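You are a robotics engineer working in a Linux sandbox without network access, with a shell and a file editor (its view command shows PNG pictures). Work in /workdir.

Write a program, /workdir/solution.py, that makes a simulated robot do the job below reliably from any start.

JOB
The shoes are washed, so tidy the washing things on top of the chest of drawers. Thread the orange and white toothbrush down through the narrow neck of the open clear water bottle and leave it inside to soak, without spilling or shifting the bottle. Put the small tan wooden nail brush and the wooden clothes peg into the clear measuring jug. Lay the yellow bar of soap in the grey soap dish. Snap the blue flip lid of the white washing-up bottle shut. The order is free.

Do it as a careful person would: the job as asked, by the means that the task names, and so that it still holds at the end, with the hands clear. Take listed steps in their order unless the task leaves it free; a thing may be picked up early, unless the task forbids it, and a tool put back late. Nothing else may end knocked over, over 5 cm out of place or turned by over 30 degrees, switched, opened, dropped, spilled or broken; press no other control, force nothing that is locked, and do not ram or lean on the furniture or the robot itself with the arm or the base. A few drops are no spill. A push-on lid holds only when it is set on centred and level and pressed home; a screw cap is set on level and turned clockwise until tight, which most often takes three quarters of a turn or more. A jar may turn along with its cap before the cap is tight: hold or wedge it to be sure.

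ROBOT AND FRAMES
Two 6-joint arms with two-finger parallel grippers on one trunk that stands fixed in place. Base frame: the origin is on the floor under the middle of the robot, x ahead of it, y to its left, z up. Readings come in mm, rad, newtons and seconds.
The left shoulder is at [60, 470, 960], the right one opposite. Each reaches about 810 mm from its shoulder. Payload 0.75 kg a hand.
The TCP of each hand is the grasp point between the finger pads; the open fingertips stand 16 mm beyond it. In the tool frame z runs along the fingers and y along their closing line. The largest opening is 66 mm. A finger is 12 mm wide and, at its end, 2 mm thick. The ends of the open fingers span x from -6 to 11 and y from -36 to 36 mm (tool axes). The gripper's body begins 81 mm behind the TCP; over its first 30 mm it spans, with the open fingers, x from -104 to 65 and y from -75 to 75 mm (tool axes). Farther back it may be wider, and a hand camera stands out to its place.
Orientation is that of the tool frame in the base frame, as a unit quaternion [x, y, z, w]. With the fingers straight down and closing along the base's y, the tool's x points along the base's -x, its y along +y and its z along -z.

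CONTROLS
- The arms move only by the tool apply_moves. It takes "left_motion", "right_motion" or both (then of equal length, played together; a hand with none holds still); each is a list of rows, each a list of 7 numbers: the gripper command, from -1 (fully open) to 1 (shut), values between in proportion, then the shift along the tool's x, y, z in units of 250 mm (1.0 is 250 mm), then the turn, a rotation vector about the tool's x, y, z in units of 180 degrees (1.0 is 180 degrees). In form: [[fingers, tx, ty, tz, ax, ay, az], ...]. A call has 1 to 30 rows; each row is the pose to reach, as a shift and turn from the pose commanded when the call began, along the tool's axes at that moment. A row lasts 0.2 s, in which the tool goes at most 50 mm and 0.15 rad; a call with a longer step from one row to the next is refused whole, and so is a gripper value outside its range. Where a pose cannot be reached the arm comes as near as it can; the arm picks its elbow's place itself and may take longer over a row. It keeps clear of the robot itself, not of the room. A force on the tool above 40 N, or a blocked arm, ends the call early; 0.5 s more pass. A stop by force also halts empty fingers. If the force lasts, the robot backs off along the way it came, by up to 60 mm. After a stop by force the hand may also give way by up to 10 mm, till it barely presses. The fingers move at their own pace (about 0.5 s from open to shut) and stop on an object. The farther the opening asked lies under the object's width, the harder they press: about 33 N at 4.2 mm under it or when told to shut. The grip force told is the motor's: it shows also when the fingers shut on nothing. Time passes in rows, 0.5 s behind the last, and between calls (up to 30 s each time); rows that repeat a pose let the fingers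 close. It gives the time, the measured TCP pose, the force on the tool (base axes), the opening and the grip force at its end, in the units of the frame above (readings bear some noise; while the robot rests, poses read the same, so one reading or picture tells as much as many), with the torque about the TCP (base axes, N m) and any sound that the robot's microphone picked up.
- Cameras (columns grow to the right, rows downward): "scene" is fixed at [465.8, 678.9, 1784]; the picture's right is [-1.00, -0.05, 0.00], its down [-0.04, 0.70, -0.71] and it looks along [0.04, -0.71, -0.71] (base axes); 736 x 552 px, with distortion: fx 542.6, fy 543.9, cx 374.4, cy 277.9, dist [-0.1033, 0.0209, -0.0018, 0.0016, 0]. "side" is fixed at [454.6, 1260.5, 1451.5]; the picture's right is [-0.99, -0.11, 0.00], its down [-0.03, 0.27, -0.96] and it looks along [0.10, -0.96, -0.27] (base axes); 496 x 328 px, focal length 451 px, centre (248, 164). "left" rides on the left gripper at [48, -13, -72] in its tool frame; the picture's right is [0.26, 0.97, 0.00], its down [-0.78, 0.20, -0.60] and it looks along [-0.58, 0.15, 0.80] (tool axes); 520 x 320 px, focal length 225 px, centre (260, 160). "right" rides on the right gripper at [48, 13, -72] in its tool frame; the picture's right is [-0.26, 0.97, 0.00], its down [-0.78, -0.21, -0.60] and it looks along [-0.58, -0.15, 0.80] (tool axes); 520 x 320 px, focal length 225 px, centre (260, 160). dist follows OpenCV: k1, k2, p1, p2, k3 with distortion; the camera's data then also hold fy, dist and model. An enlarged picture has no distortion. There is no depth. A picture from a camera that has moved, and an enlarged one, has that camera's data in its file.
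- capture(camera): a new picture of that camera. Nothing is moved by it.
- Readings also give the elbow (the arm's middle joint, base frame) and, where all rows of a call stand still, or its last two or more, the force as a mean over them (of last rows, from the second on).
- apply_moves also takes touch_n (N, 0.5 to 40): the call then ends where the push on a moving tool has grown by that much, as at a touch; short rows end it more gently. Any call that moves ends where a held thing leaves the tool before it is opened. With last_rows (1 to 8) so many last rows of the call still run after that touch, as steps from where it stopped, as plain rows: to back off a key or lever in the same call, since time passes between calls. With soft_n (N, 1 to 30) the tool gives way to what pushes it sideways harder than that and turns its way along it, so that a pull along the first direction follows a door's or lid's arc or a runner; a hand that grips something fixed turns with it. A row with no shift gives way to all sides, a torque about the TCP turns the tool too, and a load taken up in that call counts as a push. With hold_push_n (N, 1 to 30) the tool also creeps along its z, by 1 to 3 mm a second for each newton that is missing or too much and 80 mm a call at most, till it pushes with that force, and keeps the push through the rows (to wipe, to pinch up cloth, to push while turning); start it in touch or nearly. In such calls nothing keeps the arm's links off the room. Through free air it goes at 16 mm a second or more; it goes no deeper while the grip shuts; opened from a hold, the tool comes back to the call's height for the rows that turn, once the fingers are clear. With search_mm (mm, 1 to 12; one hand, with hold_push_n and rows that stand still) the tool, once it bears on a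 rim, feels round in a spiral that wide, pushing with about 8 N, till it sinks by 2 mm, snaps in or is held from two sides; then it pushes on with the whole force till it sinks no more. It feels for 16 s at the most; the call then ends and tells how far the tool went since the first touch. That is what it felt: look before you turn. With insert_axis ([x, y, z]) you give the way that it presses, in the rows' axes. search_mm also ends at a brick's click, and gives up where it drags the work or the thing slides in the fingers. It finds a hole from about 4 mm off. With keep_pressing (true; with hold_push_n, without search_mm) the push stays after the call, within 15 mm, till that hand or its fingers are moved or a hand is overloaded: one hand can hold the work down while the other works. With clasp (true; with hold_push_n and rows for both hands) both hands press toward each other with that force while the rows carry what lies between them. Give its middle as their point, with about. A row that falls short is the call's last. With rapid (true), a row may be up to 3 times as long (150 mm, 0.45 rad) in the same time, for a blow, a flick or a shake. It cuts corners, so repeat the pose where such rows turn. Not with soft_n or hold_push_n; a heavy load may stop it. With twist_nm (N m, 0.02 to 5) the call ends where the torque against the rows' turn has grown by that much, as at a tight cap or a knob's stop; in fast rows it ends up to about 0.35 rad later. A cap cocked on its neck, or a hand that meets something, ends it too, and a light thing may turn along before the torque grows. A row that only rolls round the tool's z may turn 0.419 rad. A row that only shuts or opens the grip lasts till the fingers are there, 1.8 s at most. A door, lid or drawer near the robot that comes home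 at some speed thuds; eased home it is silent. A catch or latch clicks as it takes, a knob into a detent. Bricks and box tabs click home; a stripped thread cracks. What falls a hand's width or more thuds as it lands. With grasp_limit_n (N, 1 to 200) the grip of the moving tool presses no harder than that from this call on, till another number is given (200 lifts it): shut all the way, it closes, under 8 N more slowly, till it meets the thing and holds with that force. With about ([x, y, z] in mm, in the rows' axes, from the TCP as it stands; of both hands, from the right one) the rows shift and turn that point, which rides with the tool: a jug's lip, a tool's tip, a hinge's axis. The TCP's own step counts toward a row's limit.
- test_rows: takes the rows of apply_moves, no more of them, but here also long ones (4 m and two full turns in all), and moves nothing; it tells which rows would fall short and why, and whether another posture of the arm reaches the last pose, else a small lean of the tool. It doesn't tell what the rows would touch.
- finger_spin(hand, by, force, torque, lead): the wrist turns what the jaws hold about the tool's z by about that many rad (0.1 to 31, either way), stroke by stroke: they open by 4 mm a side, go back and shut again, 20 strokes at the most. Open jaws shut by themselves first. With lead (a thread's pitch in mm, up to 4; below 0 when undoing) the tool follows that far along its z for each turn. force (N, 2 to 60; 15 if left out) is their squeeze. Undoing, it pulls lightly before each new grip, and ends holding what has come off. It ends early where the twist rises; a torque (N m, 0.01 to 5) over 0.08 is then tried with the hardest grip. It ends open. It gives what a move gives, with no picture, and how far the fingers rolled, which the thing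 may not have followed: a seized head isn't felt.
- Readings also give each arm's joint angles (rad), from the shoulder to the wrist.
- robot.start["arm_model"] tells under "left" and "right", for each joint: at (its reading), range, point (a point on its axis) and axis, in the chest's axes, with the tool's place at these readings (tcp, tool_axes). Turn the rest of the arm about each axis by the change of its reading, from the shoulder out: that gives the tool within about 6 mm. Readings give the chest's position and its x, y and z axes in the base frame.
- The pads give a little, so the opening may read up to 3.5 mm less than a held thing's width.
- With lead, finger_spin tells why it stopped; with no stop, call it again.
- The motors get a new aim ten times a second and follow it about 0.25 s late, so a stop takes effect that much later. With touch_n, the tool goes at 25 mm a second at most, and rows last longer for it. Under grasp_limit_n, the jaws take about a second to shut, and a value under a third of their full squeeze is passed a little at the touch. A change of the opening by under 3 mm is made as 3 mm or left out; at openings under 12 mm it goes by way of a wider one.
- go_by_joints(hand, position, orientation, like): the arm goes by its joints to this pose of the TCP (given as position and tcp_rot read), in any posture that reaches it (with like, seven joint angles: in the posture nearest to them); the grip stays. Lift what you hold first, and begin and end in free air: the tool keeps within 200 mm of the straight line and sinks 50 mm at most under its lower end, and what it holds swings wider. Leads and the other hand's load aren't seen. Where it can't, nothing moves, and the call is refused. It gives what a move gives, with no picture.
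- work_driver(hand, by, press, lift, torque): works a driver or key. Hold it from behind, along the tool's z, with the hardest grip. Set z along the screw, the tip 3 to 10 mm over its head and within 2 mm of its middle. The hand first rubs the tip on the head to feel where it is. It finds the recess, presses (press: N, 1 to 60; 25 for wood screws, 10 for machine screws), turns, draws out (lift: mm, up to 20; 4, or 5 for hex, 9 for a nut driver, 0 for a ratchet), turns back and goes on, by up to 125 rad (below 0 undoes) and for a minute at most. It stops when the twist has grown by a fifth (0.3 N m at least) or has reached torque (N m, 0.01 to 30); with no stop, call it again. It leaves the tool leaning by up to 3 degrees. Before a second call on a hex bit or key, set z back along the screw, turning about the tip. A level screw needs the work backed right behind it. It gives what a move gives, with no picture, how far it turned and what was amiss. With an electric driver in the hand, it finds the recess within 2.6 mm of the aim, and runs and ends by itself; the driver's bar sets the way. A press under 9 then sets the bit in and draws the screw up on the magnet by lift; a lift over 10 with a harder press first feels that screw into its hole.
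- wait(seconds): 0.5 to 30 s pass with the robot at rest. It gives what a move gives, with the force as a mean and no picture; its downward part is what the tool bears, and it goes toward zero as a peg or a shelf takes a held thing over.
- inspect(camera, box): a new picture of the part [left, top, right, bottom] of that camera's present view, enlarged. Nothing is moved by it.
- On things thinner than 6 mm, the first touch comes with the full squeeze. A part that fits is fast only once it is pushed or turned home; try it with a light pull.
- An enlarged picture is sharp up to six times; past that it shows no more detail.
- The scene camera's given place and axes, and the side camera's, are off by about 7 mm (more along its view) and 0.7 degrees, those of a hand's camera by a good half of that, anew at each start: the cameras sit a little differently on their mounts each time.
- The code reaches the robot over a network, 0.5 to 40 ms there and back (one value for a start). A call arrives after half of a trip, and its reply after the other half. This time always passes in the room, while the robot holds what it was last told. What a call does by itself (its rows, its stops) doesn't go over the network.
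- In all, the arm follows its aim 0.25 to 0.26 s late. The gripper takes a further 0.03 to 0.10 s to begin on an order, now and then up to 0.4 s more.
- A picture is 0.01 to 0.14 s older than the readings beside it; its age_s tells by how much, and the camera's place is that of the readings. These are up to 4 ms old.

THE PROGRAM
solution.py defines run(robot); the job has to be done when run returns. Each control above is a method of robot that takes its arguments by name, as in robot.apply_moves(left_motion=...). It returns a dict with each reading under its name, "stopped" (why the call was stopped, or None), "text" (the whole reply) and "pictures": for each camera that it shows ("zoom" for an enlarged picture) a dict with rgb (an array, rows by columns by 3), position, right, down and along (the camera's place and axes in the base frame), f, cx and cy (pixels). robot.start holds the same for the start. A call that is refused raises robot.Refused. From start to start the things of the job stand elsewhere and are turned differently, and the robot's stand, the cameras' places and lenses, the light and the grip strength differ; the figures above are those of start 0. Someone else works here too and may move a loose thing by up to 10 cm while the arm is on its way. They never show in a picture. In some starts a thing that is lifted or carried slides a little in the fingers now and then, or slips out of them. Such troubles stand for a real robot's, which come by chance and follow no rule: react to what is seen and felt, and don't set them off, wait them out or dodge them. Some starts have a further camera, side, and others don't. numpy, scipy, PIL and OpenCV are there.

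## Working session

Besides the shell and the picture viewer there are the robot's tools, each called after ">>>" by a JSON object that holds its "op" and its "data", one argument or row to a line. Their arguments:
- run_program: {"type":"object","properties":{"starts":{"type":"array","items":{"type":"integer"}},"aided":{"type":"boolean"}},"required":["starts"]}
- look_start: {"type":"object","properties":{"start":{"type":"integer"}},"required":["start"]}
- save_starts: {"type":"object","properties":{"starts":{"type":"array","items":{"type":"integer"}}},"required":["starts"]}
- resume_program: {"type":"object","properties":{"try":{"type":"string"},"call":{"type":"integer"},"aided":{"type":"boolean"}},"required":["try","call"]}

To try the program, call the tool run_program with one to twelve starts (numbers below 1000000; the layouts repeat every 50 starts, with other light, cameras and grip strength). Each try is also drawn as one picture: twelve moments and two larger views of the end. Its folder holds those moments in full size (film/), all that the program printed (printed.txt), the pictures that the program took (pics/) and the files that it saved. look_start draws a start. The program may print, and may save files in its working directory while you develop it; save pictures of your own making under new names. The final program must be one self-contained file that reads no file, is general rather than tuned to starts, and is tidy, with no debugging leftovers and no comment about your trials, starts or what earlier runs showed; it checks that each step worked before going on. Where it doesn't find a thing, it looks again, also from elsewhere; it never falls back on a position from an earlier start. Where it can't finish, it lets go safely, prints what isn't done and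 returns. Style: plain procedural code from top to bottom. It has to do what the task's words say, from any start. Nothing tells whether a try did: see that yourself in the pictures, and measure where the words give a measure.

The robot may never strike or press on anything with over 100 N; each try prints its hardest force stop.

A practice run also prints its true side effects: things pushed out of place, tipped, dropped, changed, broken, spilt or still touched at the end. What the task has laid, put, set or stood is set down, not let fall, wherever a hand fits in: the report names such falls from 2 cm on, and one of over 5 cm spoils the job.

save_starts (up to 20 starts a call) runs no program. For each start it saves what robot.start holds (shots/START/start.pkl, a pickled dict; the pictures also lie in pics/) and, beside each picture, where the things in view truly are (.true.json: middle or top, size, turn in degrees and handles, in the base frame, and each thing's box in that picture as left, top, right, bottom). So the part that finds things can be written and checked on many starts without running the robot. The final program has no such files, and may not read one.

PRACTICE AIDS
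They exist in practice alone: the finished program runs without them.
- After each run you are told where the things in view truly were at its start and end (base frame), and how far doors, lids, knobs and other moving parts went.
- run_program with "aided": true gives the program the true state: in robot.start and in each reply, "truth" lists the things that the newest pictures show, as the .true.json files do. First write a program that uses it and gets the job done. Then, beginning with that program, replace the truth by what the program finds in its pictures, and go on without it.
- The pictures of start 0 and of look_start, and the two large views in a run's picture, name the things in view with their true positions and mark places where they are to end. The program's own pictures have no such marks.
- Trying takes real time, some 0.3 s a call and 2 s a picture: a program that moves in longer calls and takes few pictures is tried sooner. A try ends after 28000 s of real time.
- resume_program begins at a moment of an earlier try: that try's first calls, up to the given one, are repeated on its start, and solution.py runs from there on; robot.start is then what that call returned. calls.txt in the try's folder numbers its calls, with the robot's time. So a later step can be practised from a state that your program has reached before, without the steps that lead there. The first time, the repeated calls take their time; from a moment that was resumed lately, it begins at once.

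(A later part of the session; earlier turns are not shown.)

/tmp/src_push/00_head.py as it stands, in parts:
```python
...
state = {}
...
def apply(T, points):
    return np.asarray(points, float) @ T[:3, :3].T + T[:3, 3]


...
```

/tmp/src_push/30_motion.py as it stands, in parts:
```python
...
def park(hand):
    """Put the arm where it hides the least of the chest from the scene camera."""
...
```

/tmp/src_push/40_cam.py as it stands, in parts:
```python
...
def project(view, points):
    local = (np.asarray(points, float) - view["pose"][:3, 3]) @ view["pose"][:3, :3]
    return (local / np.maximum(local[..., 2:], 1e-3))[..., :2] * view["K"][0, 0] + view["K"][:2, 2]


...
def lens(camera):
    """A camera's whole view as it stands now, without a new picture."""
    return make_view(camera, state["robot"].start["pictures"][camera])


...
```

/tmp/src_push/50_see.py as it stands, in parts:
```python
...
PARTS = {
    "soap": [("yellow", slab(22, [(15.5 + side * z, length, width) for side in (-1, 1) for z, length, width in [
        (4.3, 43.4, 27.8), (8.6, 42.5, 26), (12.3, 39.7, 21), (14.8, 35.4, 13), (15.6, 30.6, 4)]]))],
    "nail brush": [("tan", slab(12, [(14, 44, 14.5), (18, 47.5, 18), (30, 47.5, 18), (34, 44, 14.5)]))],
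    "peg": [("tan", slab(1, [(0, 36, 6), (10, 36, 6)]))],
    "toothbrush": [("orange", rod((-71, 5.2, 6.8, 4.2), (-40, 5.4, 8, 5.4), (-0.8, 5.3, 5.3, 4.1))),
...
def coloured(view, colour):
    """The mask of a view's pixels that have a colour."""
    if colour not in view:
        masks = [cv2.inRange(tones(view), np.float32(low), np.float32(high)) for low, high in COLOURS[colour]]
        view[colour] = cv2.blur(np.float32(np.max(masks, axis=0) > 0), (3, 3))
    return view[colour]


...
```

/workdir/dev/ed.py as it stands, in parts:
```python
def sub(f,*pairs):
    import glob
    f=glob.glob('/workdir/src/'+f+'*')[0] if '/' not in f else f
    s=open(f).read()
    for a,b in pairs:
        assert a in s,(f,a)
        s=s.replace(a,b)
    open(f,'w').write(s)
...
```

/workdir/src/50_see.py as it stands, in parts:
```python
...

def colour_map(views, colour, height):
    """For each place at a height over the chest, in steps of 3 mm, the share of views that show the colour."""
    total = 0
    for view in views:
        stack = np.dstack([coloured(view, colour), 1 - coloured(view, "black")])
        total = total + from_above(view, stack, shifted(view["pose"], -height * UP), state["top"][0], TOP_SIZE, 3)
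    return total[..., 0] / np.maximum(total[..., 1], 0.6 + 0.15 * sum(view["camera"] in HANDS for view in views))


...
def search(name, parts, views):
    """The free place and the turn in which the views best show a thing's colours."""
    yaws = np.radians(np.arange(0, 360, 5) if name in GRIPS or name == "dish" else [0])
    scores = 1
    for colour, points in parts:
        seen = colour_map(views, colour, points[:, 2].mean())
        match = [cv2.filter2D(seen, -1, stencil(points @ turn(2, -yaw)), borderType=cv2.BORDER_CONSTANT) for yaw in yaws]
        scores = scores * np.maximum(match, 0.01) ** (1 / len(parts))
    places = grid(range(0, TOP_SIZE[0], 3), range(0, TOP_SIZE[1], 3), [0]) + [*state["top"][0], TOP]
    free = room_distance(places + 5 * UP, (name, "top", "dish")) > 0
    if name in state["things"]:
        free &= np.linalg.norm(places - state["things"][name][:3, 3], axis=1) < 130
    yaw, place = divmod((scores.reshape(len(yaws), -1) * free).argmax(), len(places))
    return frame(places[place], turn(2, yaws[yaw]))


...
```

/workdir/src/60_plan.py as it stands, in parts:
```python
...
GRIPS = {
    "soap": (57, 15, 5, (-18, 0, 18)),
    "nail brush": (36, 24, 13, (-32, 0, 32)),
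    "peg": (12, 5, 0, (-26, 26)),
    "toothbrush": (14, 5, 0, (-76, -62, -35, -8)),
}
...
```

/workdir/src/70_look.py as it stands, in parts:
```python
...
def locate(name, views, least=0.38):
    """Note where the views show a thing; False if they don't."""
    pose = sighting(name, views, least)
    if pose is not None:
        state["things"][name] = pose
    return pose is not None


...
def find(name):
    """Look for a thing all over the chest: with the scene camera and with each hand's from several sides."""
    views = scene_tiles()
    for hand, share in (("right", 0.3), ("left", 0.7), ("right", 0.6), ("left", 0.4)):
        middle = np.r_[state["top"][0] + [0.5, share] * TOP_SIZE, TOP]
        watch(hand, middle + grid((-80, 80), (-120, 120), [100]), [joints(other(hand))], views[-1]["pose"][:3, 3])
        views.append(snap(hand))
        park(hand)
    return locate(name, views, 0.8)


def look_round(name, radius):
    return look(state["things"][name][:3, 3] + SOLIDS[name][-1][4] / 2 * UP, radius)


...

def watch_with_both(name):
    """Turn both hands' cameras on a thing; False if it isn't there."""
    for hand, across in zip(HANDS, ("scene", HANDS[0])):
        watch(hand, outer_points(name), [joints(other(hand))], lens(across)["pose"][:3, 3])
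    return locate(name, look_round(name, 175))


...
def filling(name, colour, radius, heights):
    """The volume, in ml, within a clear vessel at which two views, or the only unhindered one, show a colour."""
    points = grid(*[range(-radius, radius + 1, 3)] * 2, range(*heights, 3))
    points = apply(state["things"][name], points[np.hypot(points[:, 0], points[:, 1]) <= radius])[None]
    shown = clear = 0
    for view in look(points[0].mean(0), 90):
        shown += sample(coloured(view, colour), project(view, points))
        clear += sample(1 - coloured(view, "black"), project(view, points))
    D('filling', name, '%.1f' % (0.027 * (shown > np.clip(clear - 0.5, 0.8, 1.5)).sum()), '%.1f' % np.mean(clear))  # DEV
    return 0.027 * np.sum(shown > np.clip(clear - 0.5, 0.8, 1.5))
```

View /workdir/v/a.png

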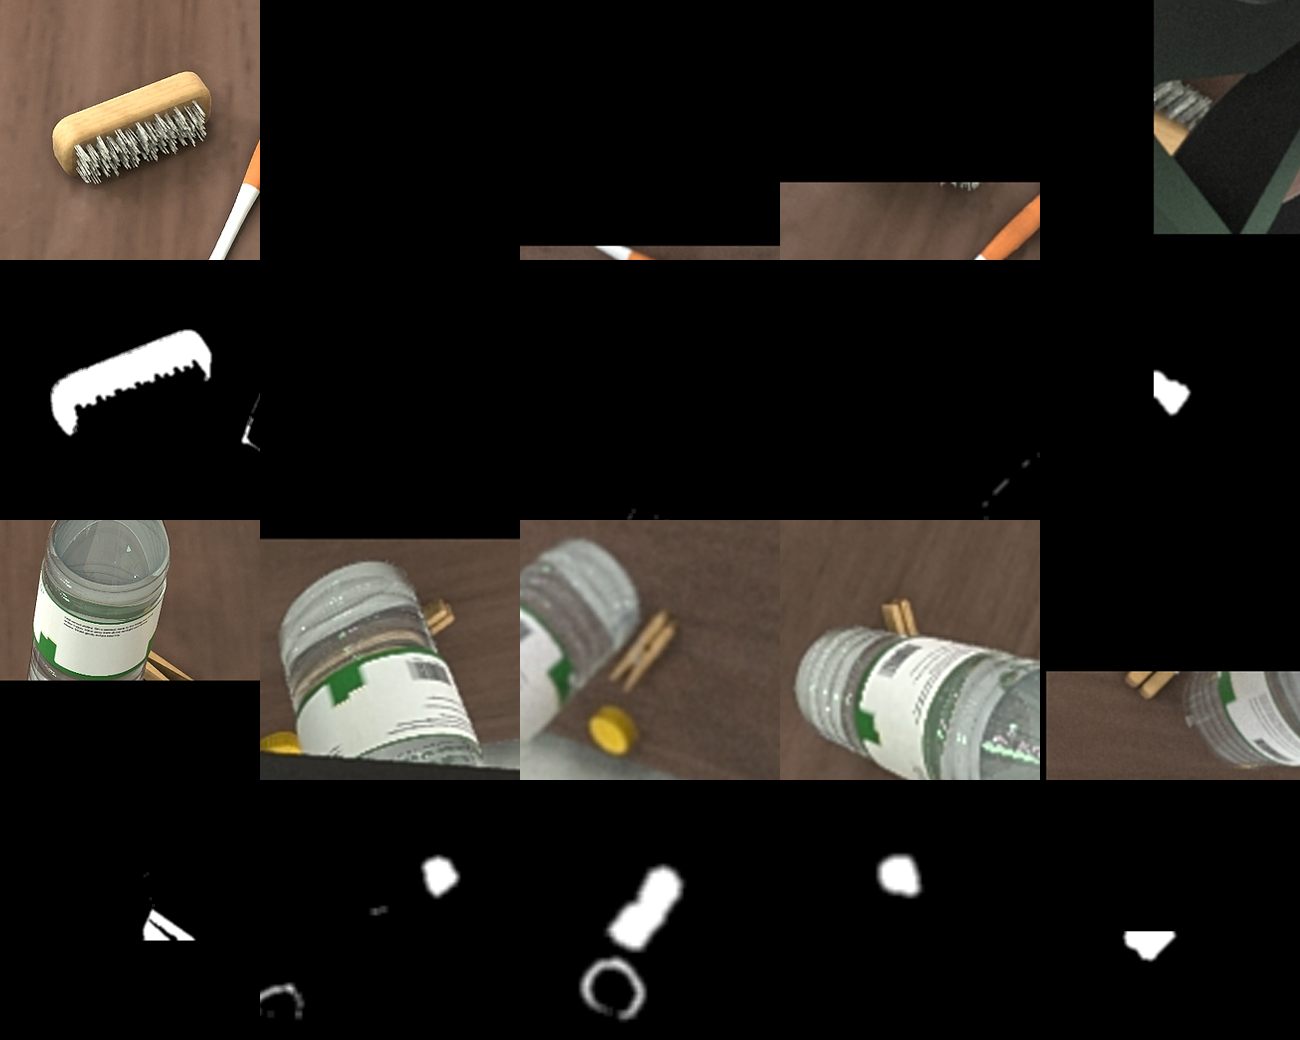

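```bash
cd /workdir; dev/lg.sh 025_start35 10 200 170 | grep -A22 'STAGED nail' | head -40; cat src/20_room.py src/30_motion.py
```

```text
[282 524s] STAGED nail brush 0.68 [509.2 120.3 221.1]
   # 283 apply_moves {'heard': 'thud'}
The nail brush slipped out of the fingers.
[313 588s] sight nail brush [688.5 184.8   0. ] 86 on its bristles 0 support 2.38 13
[322 588s] --- nail brush direct inf None
[322 588s] nail brush regrasp 37 inf None
[322 588s] push nail brush inf None None ([689.0, 180.0, 877.0], -95.0, 0)
[331 588s] --- nail brush direct inf None
[331 588s] nail brush regrasp 37 inf None
[331 588s] push nail brush inf None None ([689.0, 180.0, 877.0], -95.0, 0)
[340 588s] --- nail brush direct inf None
[340 588s] nail brush regrasp 37 inf None
[340 588s] push nail brush inf None None ([689.0, 180.0, 877.0], -95.0, 0)
[349 588s] --- toothbrush direct inf None
[349 588s] toothbrush regrasp 19 1 left
[356 637s] sight toothbrush [494.1  21.9   0. ] -73 plain 0 support 2.18 3
[358 644s] grasp miss [ 0.  -0.2  0.7] skew -0
[360 646s] lay down toothbrush [440.3  27.4 877.6] 0.0
[376 674s] --- toothbrush direct 4 right
[382 696s] sight toothbrush [473.6  37.9   0. ] 14 plain 0 support 0.83 2
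[384 702s] grasp miss [ 0.3  0.8 -0.1] skew 0
[386 705s] bring toothbrush cost 4 [ 510.  -136.2 1089.6]
[387 709s] STAGED toothbrush 0.26 [510.8   0.7 207.8]
# ---------------------------------------------------------------- keeping clear

# Each thing's solids in its own frame: x of the middle, half length, half width, corner radius, height.
SOLIDS = {
    "unknown": [(0, 200, 470, 1, 240)],
    "water bottle": [(0, 32, 32, 32, 175), (0, 18, 18, 18, 213)],
    "washing-up bottle": [(0, 23, 40, 20, 170), (-18, 38, 20, 19, 232)],
    "jug": [(0, 61, 61, 61, 145), (17, 90, 15, 8, 145)],
    "dish": [(0, 63, 45, 27, 24), (0, 44, 29, 18, 38)],
    "soap": [(0, 44, 29, 18, 30)],
    "nail brush": [(0, 48, 18, 10, 34)],
    "peg": [(0, 36, 7, 2, 10)],
    "toothbrush": [(0, 95, 8, 6, 14)],
    "cap": [(0, 16, 16, 16, 13)],
}
JUG_TAPER = 0.075
HAND_BODY = np.vstack([box_points(low, high, 19) for low, high in [
    ((-24, -75, -98), (17, 75, -73)), ((-40, -24, -135), (30, 24, -88)), ((-30, -28, -190), (26, 28, -152)),
    ((-118, -25, -130), (-62, 25, -93)), ((36, -27, -91), (65, 27, -72))]])
FOREARM_BODY = np.vstack([box_points((-38, -32, -140), (28, 32, 18), 33), box_points((-16, -16, -300), (16, 16, -140), 33)])
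STEPS_PER_RAD = np.array([30, 30, 25, 10, 12, 6])


def finger_points(width):
    """Points on both fingers, in the tool frame."""
    z = np.array([16, 8, 0, -11, -22, -35, -48, -60])
    low, high = np.interp(z, (-60, -48, 16), (-22, -29, -2.5)), np.interp(z, (-60, -48, -33, 16), (19, 27, 19, 7.5))
    faces = np.interp(z, (-60, 16), (7, 0)), np.interp(z, (-35, 16), (27, 2))
    return np.vstack([np.stack([x, side * (width / 2 + face), z], 1) for side in (-1, 1)
                      for x in (low, (low + high) / 2, high) for face in faces])


def solid_distance(name, points):
    local = apply(np.linalg.inv(state["things"][name]), points)
    nearest = np.inf
    for middle, length, width, corner, height in SOLIDS[name]:
        x, y = np.abs(local[..., 0] - middle) - length + corner, np.abs(local[..., 1]) - width + corner
        across = np.hypot(np.maximum(x, 0), np.maximum(y, 0)) + np.minimum(np.maximum(x, y), 0) - corner
        across += (name == "jug") * JUG_TAPER * np.maximum(height - local[..., 2], 0)
        above = np.abs(local[..., 2] - height / 2) - height / 2
        outside = np.hypot(np.maximum(across, 0), np.maximum(above, 0))
        nearest = np.minimum(nearest, outside + np.minimum(np.maximum(across, above), 0))
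    return nearest


def arm_distance(hand, q, points):
    """Distance of points from an arm, taken as a few thick rods."""
    elbow, forearm, tool = links(hand, q)
    rods = [(shoulder(hand), elbow, 45), (elbow, forearm[:3, 3], 42)]
    rods += [(*apply(tool, ends), radius) for *ends, radius in [
        ((0, 0, -200), (0, 0, -15), 32), ((0, -55, -80), (0, 55, -80), 30), ((-88, 0, -116), (40, 0, -90), 32)]]
    nearest = np.inf
    for a, b, radius in rods:
        share = np.clip((points - a) @ (b - a) / ((b - a) @ (b - a)), 0, 1)
        nearest = np.minimum(nearest, np.linalg.norm(points - a - share[..., None] * (b - a), axis=-1) - radius)
    return nearest


def room_distance(points, skip=()):
    """Distance of points from the wall, the chest's top and the things on it."""
    nearest = state["wall"] - points[..., 0]
    if "top" not in skip:
        nearest = np.minimum(nearest, points[..., 2] - TOP)
    for name, pose in state["things"].items():
        if name not in skip:
            reach = max(abs(solid[0]) + max(solid[1:3]) for solid in SOLIDS[name]) + 70
            near = (np.abs(points[..., 0] - pose[0, 3]) < reach) & (np.abs(points[..., 1] - pose[1, 3]) < reach)
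            nearest[near] = np.minimum(nearest[near], solid_distance(name, points[near]))
    return nearest


def other(hand):
    return HANDS[hand == HANDS[0]]


def spread(T, points):
    """The points as carried by each of several frames."""
    return points @ np.swapaxes(T[:, :3, :3], 1, 2) + T[:, None, :3, 3]


def arm_points(hand, postures, fingers=None):
    """For each posture, points on the forearm, the hand, the fingers and their load."""
    _, forearm, tool = links(hand, postures)
    fingers = np.vstack([finger_points(opening(hand)), state["load"][hand]]) if fingers is None else fingers
    return np.hstack([spread(tool, np.vstack([HAND_BODY, fingers])), spread(forearm, FOREARM_BODY)])


def clearance(hand, postures, skip=(), fingers=None):
    """For each posture, the least distance of the arm and its load from the room and its own shoulder."""
    points = arm_points(hand, postures, fingers)
    own_base = np.linalg.norm(points[:, ::3] - shoulder(hand), axis=-1).min(1) - 100
    return np.minimum(room_distance(points, skip).min(1), own_base)


def arm_gap(hand, postures, other_posture):
    """For each posture, the least distance of the arm and its load from the other arm."""
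    return arm_distance(other(hand), other_posture, arm_points(hand, postures)[:, ::3]).min(1)


def inside_top(points):
    """How far points are within the edges of the chest's top."""
    return np.minimum(points[..., :2] - state["top"][0], state["top"][1] - points[..., :2]).min(-1)


def path_cost(hand, path):
    """The cost of a joint path: for its length, for close passes, and for a load that is high or overhangs the floor."""
    legs = np.vstack([np.linspace(a, b, 2 + int(np.abs((b - a) * STEPS_PER_RAD).max()))
                      for a, b in zip(path, path[1:])])
    room, gap = clearance(hand, legs), arm_gap(hand, legs, joints(other(hand)))
    steps = np.arange(len(legs))
    closer_than_ends = room < np.minimum(room[0] + 2 * steps, room[-1] + 2 * steps[::-1]) - 4
    margin = room[closer_than_ends].min(initial=40)
    if margin < 18 or room[-1] < 0 or gap.min() < min(30, gap[0] - 4):
        return np.inf
    risk = 0
    if len(state["load"][hand]):
        middles = spread(forward(hand, legs), state["load"][hand]).mean(1)
        inside = inside_top(middles)
        risk = max(min(inside[0], inside[-1], 110) - inside.min(), 0) + (((middles[:, 2] - TOP) / 100) ** 2).sum()
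    return len(legs) + 2 * (40 - margin) + risk


def raised_ways(hand, start, goal):
    """Sets of stops that lead over the things between two postures."""
    ways = []
    for lift, shares in itertools.product((0.15, 0.3, 0.5, 0.8), ([0.5], [0.2, 0.8], [0, 1], [0], [1])):
        stops = start + np.array(shares)[:, None] * (goal - start)
        ways += [stops + [0, -lift, bend, 0, 0, 0] for bend in (0, lift, -0.2)]
        ways.append(inverse(hand, shifted(forward(hand, stops), 400 * lift * UP)))
    return ways


def low_ways(hand, start, goal):
    """Sets of stops that keep a load at its height at first, and then take it to little more than that of its goal."""
    ways = []
    for first, more, back, extra in grid((0, 0.25, 0.45, 0.65), (0, 0.12, 0.3), (0, 50, 110), (0, 20, 70)):
        stops = forward(hand, start + np.array([0, first, first + more, 1])[:, None] * (goal - start))
        lowest = spread(stops, state["load"][hand])[..., 2].min(1)
        lifts = np.outer([lowest[0] - lowest[1], lowest[3] + extra - lowest[2]], UP)
        ways.append(inverse(hand, shifted(stops[1:3], lifts - [back, 0, 0])))
    return ways


def plan_path(hand, goal):
    """The best clear joint path to the goal, directly or by way of some stops; None if there is none."""
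    start = joints(hand)
    ways = raised_ways(hand, start, goal) + (low_ways(hand, start, goal) if len(state["load"][hand]) else [])
    best, least = None, np.inf
    for path in [[start, goal]] + [[start, *np.clip(stops, JOINT_LOW, JOINT_HIGH), goal] for stops in ways]:
        if np.abs(np.diff(path, axis=0) * STEPS_PER_RAD).max(1).sum() + 2 < least:
            cost = path_cost(hand, path)
            if cost < least:
                best, least = np.array(path[1:]), cost
    return best


# ---------------------------------------------------------------- moving

def play(hand, commands):
    """Command the arm through motor angles, a row for each as far as a row goes; False if it was stopped."""
    fingers = float(np.clip(1 - state["grip"][hand] / 33, -1, 1))
    queue = []
    for before, after in zip([state["command"][hand], *commands], commands):
        step = np.linalg.inv(forward(hand, before)) @ forward(hand, after)
        count = 1 + int(max(np.linalg.norm(step[:3, 3]) / 47, np.linalg.norm(rotation_vector(step[:3, :3])) / 0.142))
        queue += list(np.linspace(before, after, count + 1)[1:])
    while queue:
        start = np.linalg.inv(forward(hand, state["command"][hand]))
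        rows = []
        while queue and len(rows) < 30 and (not rows or np.linalg.norm(rows[-1][4:]) < 0.9):
            state["command"][hand] = queue.pop(0)
            step = start @ forward(hand, state["command"][hand])
            rows.append([fingers] + (step[:3, 3] / 250).tolist() + (rotation_vector(step[:3, :3]) / np.pi).tolist())
        state["reading"] = state["robot"].apply_moves(**{hand + "_motion": rows})
        state["clicks"] += "click" in str(state["reading"].get("heard"))
        if state["reading"]["stopped"]:
            return False
    return True


def send(hand, commands):
    """Play commands to their end; False if the arm met something or lost its load.

    With the elbow nearly straight, the joints' friction alone can read as too much force; the move then goes on.
    """
    for _ in range(8):
        if play(hand, commands):
            return True
        reason = state["reading"]["stopped"]
        D('stop', hand, reason[:75], 'q3 %.2f' % joints(hand)[2])  # DEV
        for each in HANDS:
            anchor(each)
        if "force" not in reason or joints(hand)[2] > 1.1:
            break
        commands = commands[np.argmin(np.abs(np.array(commands) - motor_angles(hand)).sum(1)):]
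    print("The", hand, "arm was", reason)
    return False


def anchor(hand):
    """Command the pose that the arm has now, so that later rows start from a known pose."""
    q = motor_angles(hand)
    state["command"][hand] = q - joint_lag(hand, q)[0]
    pose = shifted(np.linalg.inv(arm_base(hand)) @ forward(hand, state["command"][hand]), shoulder(hand))
    try:
        state["reading"] = state["robot"].go_by_joints(
            hand=hand, position=pose[:3, 3].tolist(), like=list(state["reading"][hand + "_joint angles"]),
            orientation=Rotation.from_matrix(pose[:3, :3]).as_quat().tolist())
    except state["robot"].Refused:
        state["command"][hand] = q


def spaced(hand, path, speed):
    """Cut a joint path into rows of at most speed mm, easing in and out."""
    fine = np.concatenate([np.linspace(a, b, 24, endpoint=False) for a, b in zip(path, path[1:])] + [path[-1:]])
    T = forward(hand, fine)
    shift = np.linalg.norm(np.diff(T[:, :3, 3], axis=0), axis=1)
    swing = np.linalg.norm(np.diff(T[:, :3, :3], axis=0), axis=(1, 2)) / np.sqrt(2)
    swing = np.maximum(swing, np.abs(np.diff(fine, axis=0)).max(1))
    effort = np.r_[0, np.cumsum(np.maximum(shift, 320 * swing) / speed + 1e-9)]
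    for count in itertools.count(1):
        index = np.arange(count)
        steps = np.minimum(1, np.minimum(0.4 * (index + 1), 0.3 * (count - index)))
        if steps.sum() >= effort[-1]:
            marks = np.cumsum(steps) * effort[-1] / steps.sum()
            return np.stack([np.interp(marks, effort, column) for column in fine.T], 1)


def follow(hand, path, speed=42):
    """Run through true joint angles, leading each joint by what gravity and friction will take."""
    start = previous = joints(hand)
    sag, friction = joint_lag(hand, start)
    drag = np.clip(motor_angles(hand) - state["command"][hand] - sag, -friction - 0.012, friction + 0.012)
    commands = []
    for q in spaced(hand, np.vstack([start, path]), speed):
        sag, friction = joint_lag(hand, q)
        way = np.sign(q - previous)
        wanted = -way * friction + np.where(way > 0, *state["drag"][hand])
        drag += (wanted - drag) * np.minimum(1, np.abs(q - previous) / [0.008, 0.002, 0.006, 0.02, 0.02, 0.02])
        commands.append(q - state["errors"][hand][:6] - sag - drag)
        previous = q
    return send(hand, commands)


def learn_drag(hand, start, goal):
    """After a move through free air, note by how much the shoulder and elbow missed their goal."""
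    miss = np.clip(joints(hand) - goal, -0.01, 0.01)
    for joint in (1, 2):
        if abs(goal[joint] - start[joint]) > 0.05:
            state["drag"][hand][int(goal[joint] < start[joint]), joint] += 0.25 * miss[joint]


def line(hand, start, goal):
    """Joint angles along the straight line between two tool frames."""
    swing = rotation_vector(start[:3, :3].T @ goal[:3, :3])
    count = 1 + int(max(np.linalg.norm(goal[:3, 3] - start[:3, 3]) / 8, np.linalg.norm(swing) / 0.05))
    share = np.linspace(0, 1, count + 1)[1:, None]
    turns = start[:3, :3] @ Rotation.from_rotvec(share * swing).as_matrix()
    return inverse(hand, frame(start[:3, 3] + share * (goal[:3, 3] - start[:3, 3]), turns))


def glide(hand, goal, speed=12):
    """Move the tool in a straight line, as far as the joints allow; False if that isn't all the way."""
    path = np.vstack([joints(hand), line(hand, tool_pose(hand), goal)])
    barred = (np.abs(np.diff(path, axis=0)).max(1) > 1) | (slack(path[1:]) < min(slack(path[0]), 0) - 0.1)
    if barred[0]:
        return False
    return follow(hand, np.minimum(path[1:], JOINT_HIGH + 0.04)[np.cumsum(barred) == 0], speed) and not barred.any()


def inch(hand, point, sideways, down):
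    """Lower the tool a little, steering a point of its load sideways by the joints with little friction."""
    q, ease = joints(hand), np.array([1, 0, 0.4, 1, 1, 1])
    places = spread(forward(hand, q + 1e-4 * np.eye(7, 6)), point[None])[:, 0]
    J = (places[:6] - places[6]).T * 1e4 * ease
    steer = ease * (J.T @ np.linalg.solve(J @ J.T + 400 * np.eye(3), [*sideways, 0]))
    return send(hand, [state["command"][hand] + steer + inverse(hand, shifted(forward(hand, q), -down * UP)) - q])


def settle(hand, goal, tolerance=1.2, tries=4):
    """Correct the tool's place until it is within the tolerance."""
    for _ in range(tries):
        if np.linalg.norm(tool_pose(hand)[:3, 3] - goal[:3, 3]) < tolerance:
            break
        glide(hand, goal, 8)


def set_grip(hand, width):
    state["grip"][hand] = width
    send(hand, [state["command"][hand]] * 2)


def travel(hand, goal, speed=42):
    """Take the tool to a pose through free air; False if there was no way or the arm was stopped."""
    start, posture = joints(hand), inverse(hand, goal)
    if np.abs(posture - start).max() < 0.02:
        return True
    path = plan_path(hand, posture) if slack(posture) > -0.05 else None
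    if path is None or not follow(hand, path, speed):
        return False
    learn_drag(hand, start, posture)
    return True


def approach(hand, goal, speed=42):
    """Travel, first taking the other arm out of the way if need be."""
    if travel(hand, goal, speed):
        return True
    park(other(hand))
    return travel(hand, goal, speed)


def rise(hand, height, speed=20):
    glide(hand, shifted(tool_pose(hand), height * UP), speed)


def sight_lines(eye, targets):
    """Points along the lines from the targets toward an eye."""
    return np.asarray(targets)[:, None] + np.linspace(0, 0.9, 40)[:, None] * (eye - np.asarray(targets))[:, None]


def park(hand):
    """Put the arm where it hides the least of the chest from the scene camera."""
    lines = sight_lines(state["mounts"]["scene"][:3, 3], grid(np.linspace(310, 780, 5), np.linspace(-500, 400, 7), [TOP]))
    poses = [frame(shoulder(hand) + turn(2, np.radians(SIDE[hand] * heading)) @ [reach, 0, 60],
                   leaning(SIDE[hand] * heading, 0, 0)) for heading in (15, 40, 70) for reach in (230, 400)]
    travel(hand, max(poses, key=lambda pose: min(arm_distance(hand, inverse(hand, pose), lines).min(), 15)))
```

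```bash
cd /workdir; cat src/40_cam.py src/00_head.py; cat dev/t9.py
```

```text
# ---------------------------------------------------------------- cameras

def mount(camera, picture):
    """The given pose of a camera: in its hand, or in the room."""
    axes = np.array([picture["right"], picture["down"], picture["along"]]).T
    pose = frame(picture["position"], Rotation.from_matrix(axes).as_matrix())
    return np.linalg.inv(read_pose(camera)) @ pose if camera in HANDS else pose


def make_view(camera, picture):
    """A picture together with its lens and its camera's calibrated pose."""
    f = picture["f"]
    view = {"camera": camera, "rgb": np.ascontiguousarray(picture["rgb"]),
            "K": np.array([[f, 0, picture["cx"] - 0.5], [0, f, picture["cy"] - 0.5], [0, 0, 1]])}
    if camera in HANDS:
        view["q"] = motor_angles(camera)
    return placed(view)


def camera_pose(view, errors=None):
    """Where the camera truly stood when it took a view."""
    camera = view["camera"]
    error = (errors or state["errors"])[camera]
    pose = state["mounts"][camera] @ frame(error[-6:-3], rotation(error[-3:]))
    return links(camera, view["q"] + error[:6], errors)[2] @ pose if camera in HANDS else pose


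def placed(view):
    view["pose"] = camera_pose(view)
    return view


def project(view, points):
    local = (np.asarray(points, float) - view["pose"][:3, 3]) @ view["pose"][:3, :3]
    return (local / np.maximum(local[..., 2:], 1e-3))[..., :2] * view["K"][0, 0] + view["K"][:2, 2]


def rays(view, pixels):
    flat = (np.asarray(pixels, float) - view["K"][:2, 2]) / view["K"][0, 0]
    return unit(np.concatenate([flat, np.ones_like(flat[..., :1])], -1) @ view["pose"][:3, :3].T)


def snap(hand):
    """A whole picture from a hand's camera."""
    return make_view(hand, state["robot"].capture(camera=hand)["pictures"][hand])


def lens(camera):
    """A camera's whole view as it stands now, without a new picture."""
    return make_view(camera, state["robot"].start["pictures"][camera])


def pixel_box(camera, points):
    """The corners of the part of a camera's raw picture that holds the points."""
    view = lens(camera)
    size = np.array(view["rgb"].shape[1::-1])
    flat = (np.clip(project(view, points), -0.2 * size, 1.2 * size) - view["K"][:2, 2]) / view["K"][0, 0]
    k1, k2 = state["robot"].start["pictures"][camera].get("dist", (0, 0))[:2]
    r2 = (flat ** 2).sum(1, keepdims=True)
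    pixels = np.clip(flat * (1 + k1 * r2 + k2 * r2 ** 2) * view["K"][0, 0] + view["K"][:2, 2], 0, size)
    half = np.maximum(np.ptp(pixels, axis=0), size / 6) / 2
    middle = np.clip((pixels.min(0) + pixels.max(0)) / 2, half, size - half)
    return middle - half, middle + half


def enlarge(camera, low, high):
    box = [int(round(value)) for value in (*low, *high)]
    return make_view(camera, state["robot"].inspect(camera=camera, box=box)["pictures"]["zoom"])


def zoom(camera, centre, radius):
    """An enlarged picture of the surroundings of a point."""
    return enlarge(camera, *pixel_box(camera, centre + circle(radius, 0, 8) @ lens(camera)["pose"][:3, :3].T))


def scene_tiles():
    """Enlarged, overlapping pictures that cover the whole top of the chest, with the arms out of the way."""
    for hand in HANDS:
        park(hand)
    low, high = pixel_box("scene", np.vstack([grid([300, 790], [-510, 410], [TOP]), grid([480, 720], [-420, 150], [TOP + 230])]))
    counts = np.ceil((high - low) / [250, 188]).astype(int)
    size = (high - low + 24 * (counts - 1)) / counts
    corners = low + grid(range(counts[0]), range(counts[1])) * (size - 24)
    return [enlarge("scene", corner, corner + size) for corner in corners]


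def in_picture(view, pixels, margin=0):
    return ((pixels >= margin) & (pixels <= np.array(view["rgb"].shape[1::-1]) - 1 - margin)).all(-1)


def log_colours(rgb):
    logs = np.log(rgb.astype(np.float32) + 2)
    return np.stack([logs[..., :2].mean(-1), logs[..., 0] - logs[..., 1], logs[..., 1] - logs[..., 2]], -1)


def learn_wood(views):
    """Take the commonest colour on the middle of the chest as that of its wood, for one camera."""
    samples = []
    for view in views:
        pixels = project(view, grid(range(380, 700, 12), range(-300, 220, 12), [TOP]))
        fingerless = (pixels[:, 1] < 85) | (np.abs(pixels[:, 0] - 260) < 60) | (view["camera"] not in HANDS)
        x, y = pixels[in_picture(view, pixels) & fingerless].astype(int).T
        samples.append(log_colours(cv2.blur(view["rgb"], (5, 5))[y, x]))
    samples = np.vstack(samples)
    alike = (np.abs(samples[::5, None] - samples) < [0.4, 0.04, 0.04]).all(2)
    state["wood"][views[0]["camera"]] = np.median(samples[alike[alike.sum(1).argmax()]], axis=0)


def tones(view):
    """Log brightness, redness and yellowness of each pixel, measured against the chest's wood."""
    if "tones" not in view:
        view["tones"] = log_colours(cv2.GaussianBlur(np.float32(view["rgb"]), (0, 0), 0.8)) - state["wood"][view["camera"]]
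        wooden = (np.abs(view["tones"]) < [0.6, 0.05, 0.05]).all(2)
        if wooden.mean() > 0.03:
            view["tones"][..., 0] -= np.percentile(view["tones"][wooden, 0], 60)
    return view["tones"]


def bare_wood(view):
    light, red, yellow = cv2.split(cv2.GaussianBlur(tones(view), (0, 0), 0.9))
    mask = (np.abs(red) < 0.075) & (np.abs(yellow) < 0.11) & (light < 0.4) & (light > -0.6)
    return cv2.morphologyEx(mask.astype(np.uint8), cv2.MORPH_CLOSE, np.ones((3, 3)))


"""Tidy the washing things on the chest of drawers.

The arms and cameras are first calibrated against the wood grain of the chest's top. Then each
thing is found by its colour and outline, handled, and checked in new pictures.
Lengths are in mm, angles in rad, places in the base frame.
"""
import itertools

import cv2
import numpy as np
from scipy.optimize import least_squares
from scipy.spatial.transform import Rotation

HANDS = ("right", "left")
SIDE = {"right": -1, "left": 1}
TOP = 860.0
UP = np.array([0.0, 0.0, 1.0])

# What the program knows about the robot and the room; filled in by run().
state = {}


# ---------------------------------------------------------------- geometry

def unit(v):
    return v / np.linalg.norm(v, axis=-1, keepdims=True)


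def turn(axis, angle):
    """Rotation matrices about the x (0), y (1) or z (2) axis."""
    i, j = (axis + 1) % 3, (axis + 2) % 3
    R = np.zeros(np.shape(angle) + (3, 3))
    R[..., axis, axis] = 1
    R[..., i, i] = R[..., j, j] = np.cos(angle)
    R[..., j, i] = np.sin(angle)
    R[..., i, j] = -R[..., j, i]
    return R


def rotation(vector):
    return cv2.Rodrigues(np.array(vector, float))[0]


def rotation_vector(R):
    return Rotation.from_matrix(R).as_rotvec()


def frame(position=(0, 0, 0), R=np.eye(3)):
    """Homogeneous transforms from positions and rotations."""
    T = np.zeros(np.broadcast_shapes(np.shape(position)[:-1], np.shape(R)[:-2]) + (4, 4))
    T[..., :3, :3] = R
    T[..., :3, 3] = position
    T[..., 3, 3] = 1
    return T


def apply(T, points):
    return np.asarray(points, float) @ T[:3, :3].T + T[:3, 3]


def shifted(T, by):
    return frame(by) @ T


def leaning(heading, lean, roll):
    """Tool axes: fingers down, leant toward a heading, rolled about themselves (degrees)."""
    return turn(2, np.radians(heading)) @ turn(1, np.pi - np.radians(lean)) @ turn(2, np.radians(roll))


def grid(*axes):
    """Every combination of the given values, one per row."""
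    return np.stack(np.meshgrid(*axes, indexing="ij"), -1).reshape(-1, len(axes)).astype(float)


def box_points(low, high, spacing):
    """Points on the surface of a box."""
    points = grid(*[np.linspace(a, b, int(np.ceil((b - a) / spacing)) + 1) for a, b in zip(low, high)])
    return points[(np.isclose(points, low) | np.isclose(points, high)).any(1)]


def circle(radius, z, count=32):
    angle = np.arange(count) * 2 * np.pi / count
    return np.stack([radius * np.cos(angle), radius * np.sin(angle), np.full(count, float(z))], 1)




# ---- dev: staged drops, to exercise the recovery
import traceback as _t9
_follow=follow;_dropped=set();_rng=[]
def follow(hand,path,speed=42):
    names=[f.name for f in _t9.extract_stack()]
    if not _rng: _rng.append(np.random.default_rng(int(abs(state['mounts']['scene'][0,3])*1000)))
    if holding(hand) and 'bring_over' in names and 'approach' in names:
        import sys
        f=sys._getframe()
        while f.f_code.co_name!='bring_over': f=f.f_back
        name=f.f_locals['name']
        if name not in _dropped:
            _dropped.add(name)
            Q=spaced(hand,np.vstack([joints(hand),path]),8)
            u=_rng[0].uniform(*((0.6,0.95) if name=="soap" else (0.2,0.7)))
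            _follow(hand,Q[:max(2,int(u*len(Q)))][::-4][::-1],speed)
            D('STAGED',name,'%.2f'%u,carried(hand)[:3,3]-TOP*UP)
            set_grip(hand,min(opening(hand)+20,66));set_grip(hand,state['grip'][hand]);set_grip(hand,0)
            return False
    return _follow(hand,path,speed)
def shut_lid(): return True
def lid_is_shut(): return True
```

```bash
cd /workdir; cp -r src /tmp/src_025; cat dev/ed.py; grep -h -- '---\|regrasp\|skew\|push\|bad w' runs/02[234]_start225/log.txt | cut -c1-150; cat > /tmp/e.py <<'E'
import sys;sys.path.insert(0,'dev')
from ed import *
sub('''def colour_map(views, colour, height):
    """For each place at a height over the chest, in steps of 3 mm, the share of views that show the colour."""
    total = 0
    for view in views:
        stack = np.dstack([coloured(view, colour), 1 - coloured(view, "black")])
''','''def unhidden(view, names):
    """The mask of a view's pixels that show none of the named things."""
    mask = np.ones(view["rgb"].shape[:2], np.float32)
    for name in names:
        pixels = project(view, apply(state["things"][name], np.vstack([points for _, points in PARTS[name]])))
        cv2.fillConvexPoly(mask, cv2.convexHull(np.int32(np.clip(pixels, -9999, 9999))), 0)
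    return mask


def colour_map(views, colour, height, screens):
    """For each place at a height over the chest, in steps of 3 mm, the share of unscreened views that show the colour."""
    total = 0
    for view in views:
        stack = np.dstack([coloured(view, colour), 1 - coloured(view, "black")]) * unhidden(view, screens)[..., None]
''')
sub('''    scores = 1
    for colour, points in parts:
        seen = colour_map(views, colour, points[:, 2].mean())
''','''    screens = [each for each in state["things"] if name in GRIPS and each not in (name, "dish")]
    scores = 1
    for colour, points in parts:
        seen = colour_map(views, colour, points[:, 2].mean(), screens)
''')
sub('''    """Look for a thing all over the chest: with the scene camera and with each hand's from several sides."""''',
'''    """Look for a lost thing with the scene camera and with each hand's from several sides, then closely if in doubt."""''')
sub('''        park(hand)
    return locate(name, views, 0.8)
''','''        park(hand)
    if not (locate(name, views, 0.8) or locate(name, views, 0.25) and watch_with_both(name, 0.8)):
        state["things"].pop(name, None)
    return name in state["things"]
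''')
sub('def watch_with_both(name):','def watch_with_both(name, least=0.38):')
sub('''lens(across)["pose"][:3, 3])
    return locate(name, look_round(name, 175))''','''lens(across)["pose"][:3, 3])
    return locate(name, look_round(name, 175), least)''')
sub('''    return 0.027 * np.sum(shown > np.clip(clear - 0.5, 0.8, 1.5))''','''    return 0.027 * np.sum((shown > np.clip(clear - 0.5, 0.8, 1.5)) * np.where(clear > 1.5, 1, 0.3))''')
sub('''    """The volume, in ml, within a clear vessel at which two views, or the only unhindered one, show a colour."""''',
'''    """The volume, in ml, within a clear vessel at which two views show a colour; what only one can see counts less."""''')
sub('''(0.027 * (shown > np.clip(clear - 0.5, 0.8, 1.5)).sum())''','''(0.027 * ((shown > np.clip(clear - 0.5, 0.8, 1.5)) * np.where(clear > 1.5, 1, 0.3)).sum())''')
E
python3 /tmp/e.py; grep -n 'colour_map' src/*; for r in runs/020_* runs/025_*; do echo $r $(grep 'filling water' $r/log.txt | awk '{printf "%s/%s ", $6, $7}' | cut -c1-200); done
```

```text
def sub(f,*pairs):
    import glob
    f=glob.glob('/workdir/src/'+f+'*')[0] if '/' not in f else f
    s=open(f).read()
    for a,b in pairs:
        assert a in s,(f,a)
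        s=s.replace(a,b)
    open(f,'w').write(s)
def put(text):
    "replace top-level functions of the same name in src"
    import glob,re
    for d in re.split(r'\n\n\n(?=def )',text.strip('\n')):
        name=d[:d.index('(')+1];hit=False
        for f in sorted(glob.glob('/workdir/src/*.py')):
            s=open(f).read()
            if '\n'+name in s:
                a=s.index('\n'+name)+1;b=s.find('\n\n\n',a);b=len(s.rstrip()) if b<0 else b
                open(f,'w').write(s[:a]+d+s[b:]);hit=True;last=(f,d)
        if not hit:
            f,p=last;s=open(f).read();open(f,'w').write(s.replace(p,p+'\n\n\n'+d));last=(f,d)
def drop(*names):
    import glob
    for name in names:
        for f in glob.glob('/workdir/src/*.py'):
            s=open(f).read()
            if '\ndef '+name+'(' in s:
                a=s.index('\ndef '+name+'(')+1;open(f,'w').write(s[:a]+s[s.index('\n\n\n',a)+3:])
[8 399s] --- nail brush direct inf None
[8 399s] nail brush regrasp 63 inf None
[26 438s] --- nail brush direct inf None
[26 438s] nail brush regrasp 63 inf None
[43 474s] --- nail brush direct inf None
[43 474s] nail brush regrasp 63 inf None
[60 512s] --- nail brush direct inf None
[60 512s] nail brush regrasp 63 inf None
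[77 549s] --- nail brush direct inf None
[77 549s] nail brush regrasp 63 inf None
[93 588s] --- nail brush direct inf None
[93 588s] nail brush regrasp 63 inf None
[8 399s] --- nail brush direct inf None
[8 399s] nail brush regrasp 63 inf None
[22 433s] --- nail brush direct inf None
[22 433s] nail brush regrasp 63 inf None
[38 472s] --- nail brush direct inf None
[38 472s] nail brush regrasp 62 inf None
[54 513s] --- nail brush direct 52 left
[54 513s] nail brush regrasp 62 5 left
src/50_see.py:87:def colour_map(views, colour, height):
src/50_see.py:109:        seen = colour_map(views, colour, points[:, 2].mean())
runs/020_start220 11.4/1.5 30.1/1.0
runs/020_start222 4.4/1.9 14.7/1.0
runs/020_start223 13.7/1.5 15.2/1.0
runs/020_start224 4.8/1.9 13.4/1.0
runs/020_start225 13.5/1.4 14.0/1.4 14.1/1.4 14.1/1.4
runs/020_start227 7.1/1.9 24.8/1.0
runs/020_start228 3.5/1.9 17.8/1.0
runs/020_start229 0.2/1.0 0.0/3.0 3.5/2.0 17.4/1.0
runs/020_start230 8.7/1.5 12.3/1.0
runs/020_start231 15.7/1.3 23.5/1.0 23.2/1.0 23.4/1.0
runs/020_start232 16.6/1.8 25.8/1.0
runs/020_start234 6.8/1.7 15.8/1.0
runs/025_start35 0.0/1.0 0.0/3.0 2.9/1.9 14.3/1.0 14.3/1.0 14.4/1.0
runs/025_start36 0.0/0.3 0.0/3.0 3.0/2.0 8.5/1.6
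runs/025_start38 0.0/1.0 0.0/3.0 15.3/1.4 29.1/1.0
runs/025_start43 0.0/0.5 0.0/3.0 15.4/1.5 2.5/2.0
runs/025_start45 0.0/1.9 0.0/3.0 1.1/2.9 15.0/1.0
runs/025_start46 0.0/1.0 0.0/3.0 0.0/1.0 0.0/3.0 6.0/2.0 18.8/1.0
runs/025_start48 0.0/1.0 0.0/3.0 15.6/1.2 10.4/2.3 24.5/1.0 24.1/1.0
runs/025_start49 0.0/1.0 0.0/3.0 0.0/1.8 0.0/3.0 0.0/1.1 0.0/3.0Traceback (most recent call last):
  File "/tmp/e.py", line 3, in <module>
    sub('''def colour_map(views, colour, height):
    ~~~^^^^^^^^^^^^^^^^^^^^^^^^^^^^^^^^^^^^^^^^^^
        """For each place at a height over the chest, in steps of 3 mm, the share of views that show the colour."""
        ^^^^^^^^^^^^^^^^^^^^^^^^^^^^^^^^^^^^^^^^^^^^^^^^^^^^^^^^^^^^^^^^^^^^^^^^^^^^^^^^^^^^^^^^^^^^^^^^^^^^^^^^^^^
    ...<16 lines>...
            stack = np.dstack([coloured(view, colour), 1 - coloured(view, "black")]) * unhidden(view, screens)[..., None]
            ^^^^^^^^^^^^^^^^^^^^^^^^^^^^^^^^^^^^^^^^^^^^^^^^^^^^^^^^^^^^^^^^^^^^^^^^^^^^^^^^^^^^^^^^^^^^^^^^^^^^^^^^^^^^^
    ''')
    ^^^^
  File "/workdir/dev/ed.py", line 3, in sub
    f=glob.glob('/workdir/src/'+f+'*')[0] if '/' not in f else f
      ~~~~~~~~~~~~~~~~~~~~~~~~~~~~~~~~^^^
IndexError: list index out of range
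```

```bash
cd /workdir; cat >> dev/ed.py <<'E'
def rep(a,b):
    import glob
    hits=[f for f in glob.glob('/workdir/src/*.py') if a in open(f).read()]
    assert len(hits)==1 and open(hits[0]).read().count(a)==1,(hits,a)
    s=open(hits[0]).read();open(hits[0],'w').write(s.replace(a,b))
E
sed -i 's/^sub(/rep(/' /tmp/e.py; python3 /tmp/e.py; grep -n 'colour_map' src/*; for r in 022 023 024; do echo $r; grep -h -- '---\|regrasp\|skew\|push\|bad w\|done' runs/${r}_start225/log.txt | cut -c1-150 | tail -8; tail -3 runs/${r}_start225/printed.txt; done; grep -h -B2 -A3 'skew -\?[1-9]' runs/02[15]_*/log.txt | cut -c1-140
```

```text
src/50_see.py:96:def colour_map(views, colour, height, screens):
src/50_see.py:119:        seen = colour_map(views, colour, points[:, 2].mean(), screens)
022
[43 474s] --- nail brush direct inf None
[43 474s] nail brush regrasp 63 inf None
[60 512s] --- nail brush direct inf None
[60 512s] nail brush regrasp 63 inf None
[77 549s] --- nail brush direct inf None
[77 549s] nail brush regrasp 63 inf None
[93 588s] --- nail brush direct inf None
[93 588s] nail brush regrasp 63 inf None
RESULT False
 real 407s cpu 62s
023
[8 399s] --- nail brush direct inf None
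[8 399s] nail brush regrasp 63 inf None
[22 433s] --- nail brush direct inf None
[22 433s] nail brush regrasp 63 inf None
[38 472s] --- nail brush direct inf None
[38 472s] nail brush regrasp 62 inf None
[54 513s] --- nail brush direct 52 left
[54 513s] nail brush regrasp 62 5 left
RESULT False
 real 288s cpu 49s
024
RESULT True
 real 510s cpu 3s
[414 742s] toothbrush regrasp 21 26 right
[420 758s] sight toothbrush [642.  -67.8   0. ] -14 plain 0 support 1.68 3
[426 769s] grasp miss [1.2 0.5 2.9] skew 45
[427 770s] bad width 0.0
[437 785s] --- toothbrush direct inf None
[437 785s] toothbrush regrasp 21 26 right
--
[460 818s] toothbrush regrasp 21 22 right
[467 841s] sight toothbrush [639.3 -62.    0. ] -2 plain 0 support 1.86 3
[469 848s] grasp miss [-0.2  1.3  0.2] skew 30
[471 851s] stop right stopped in row 5 (right hand): the held thing left the tool; the commanded  q3 1.20
The right arm was stopped in row 5 (right hand): the held thing left the tool; the commanded pose is now the measured one
The toothbrush slipped out of the fingers.
```

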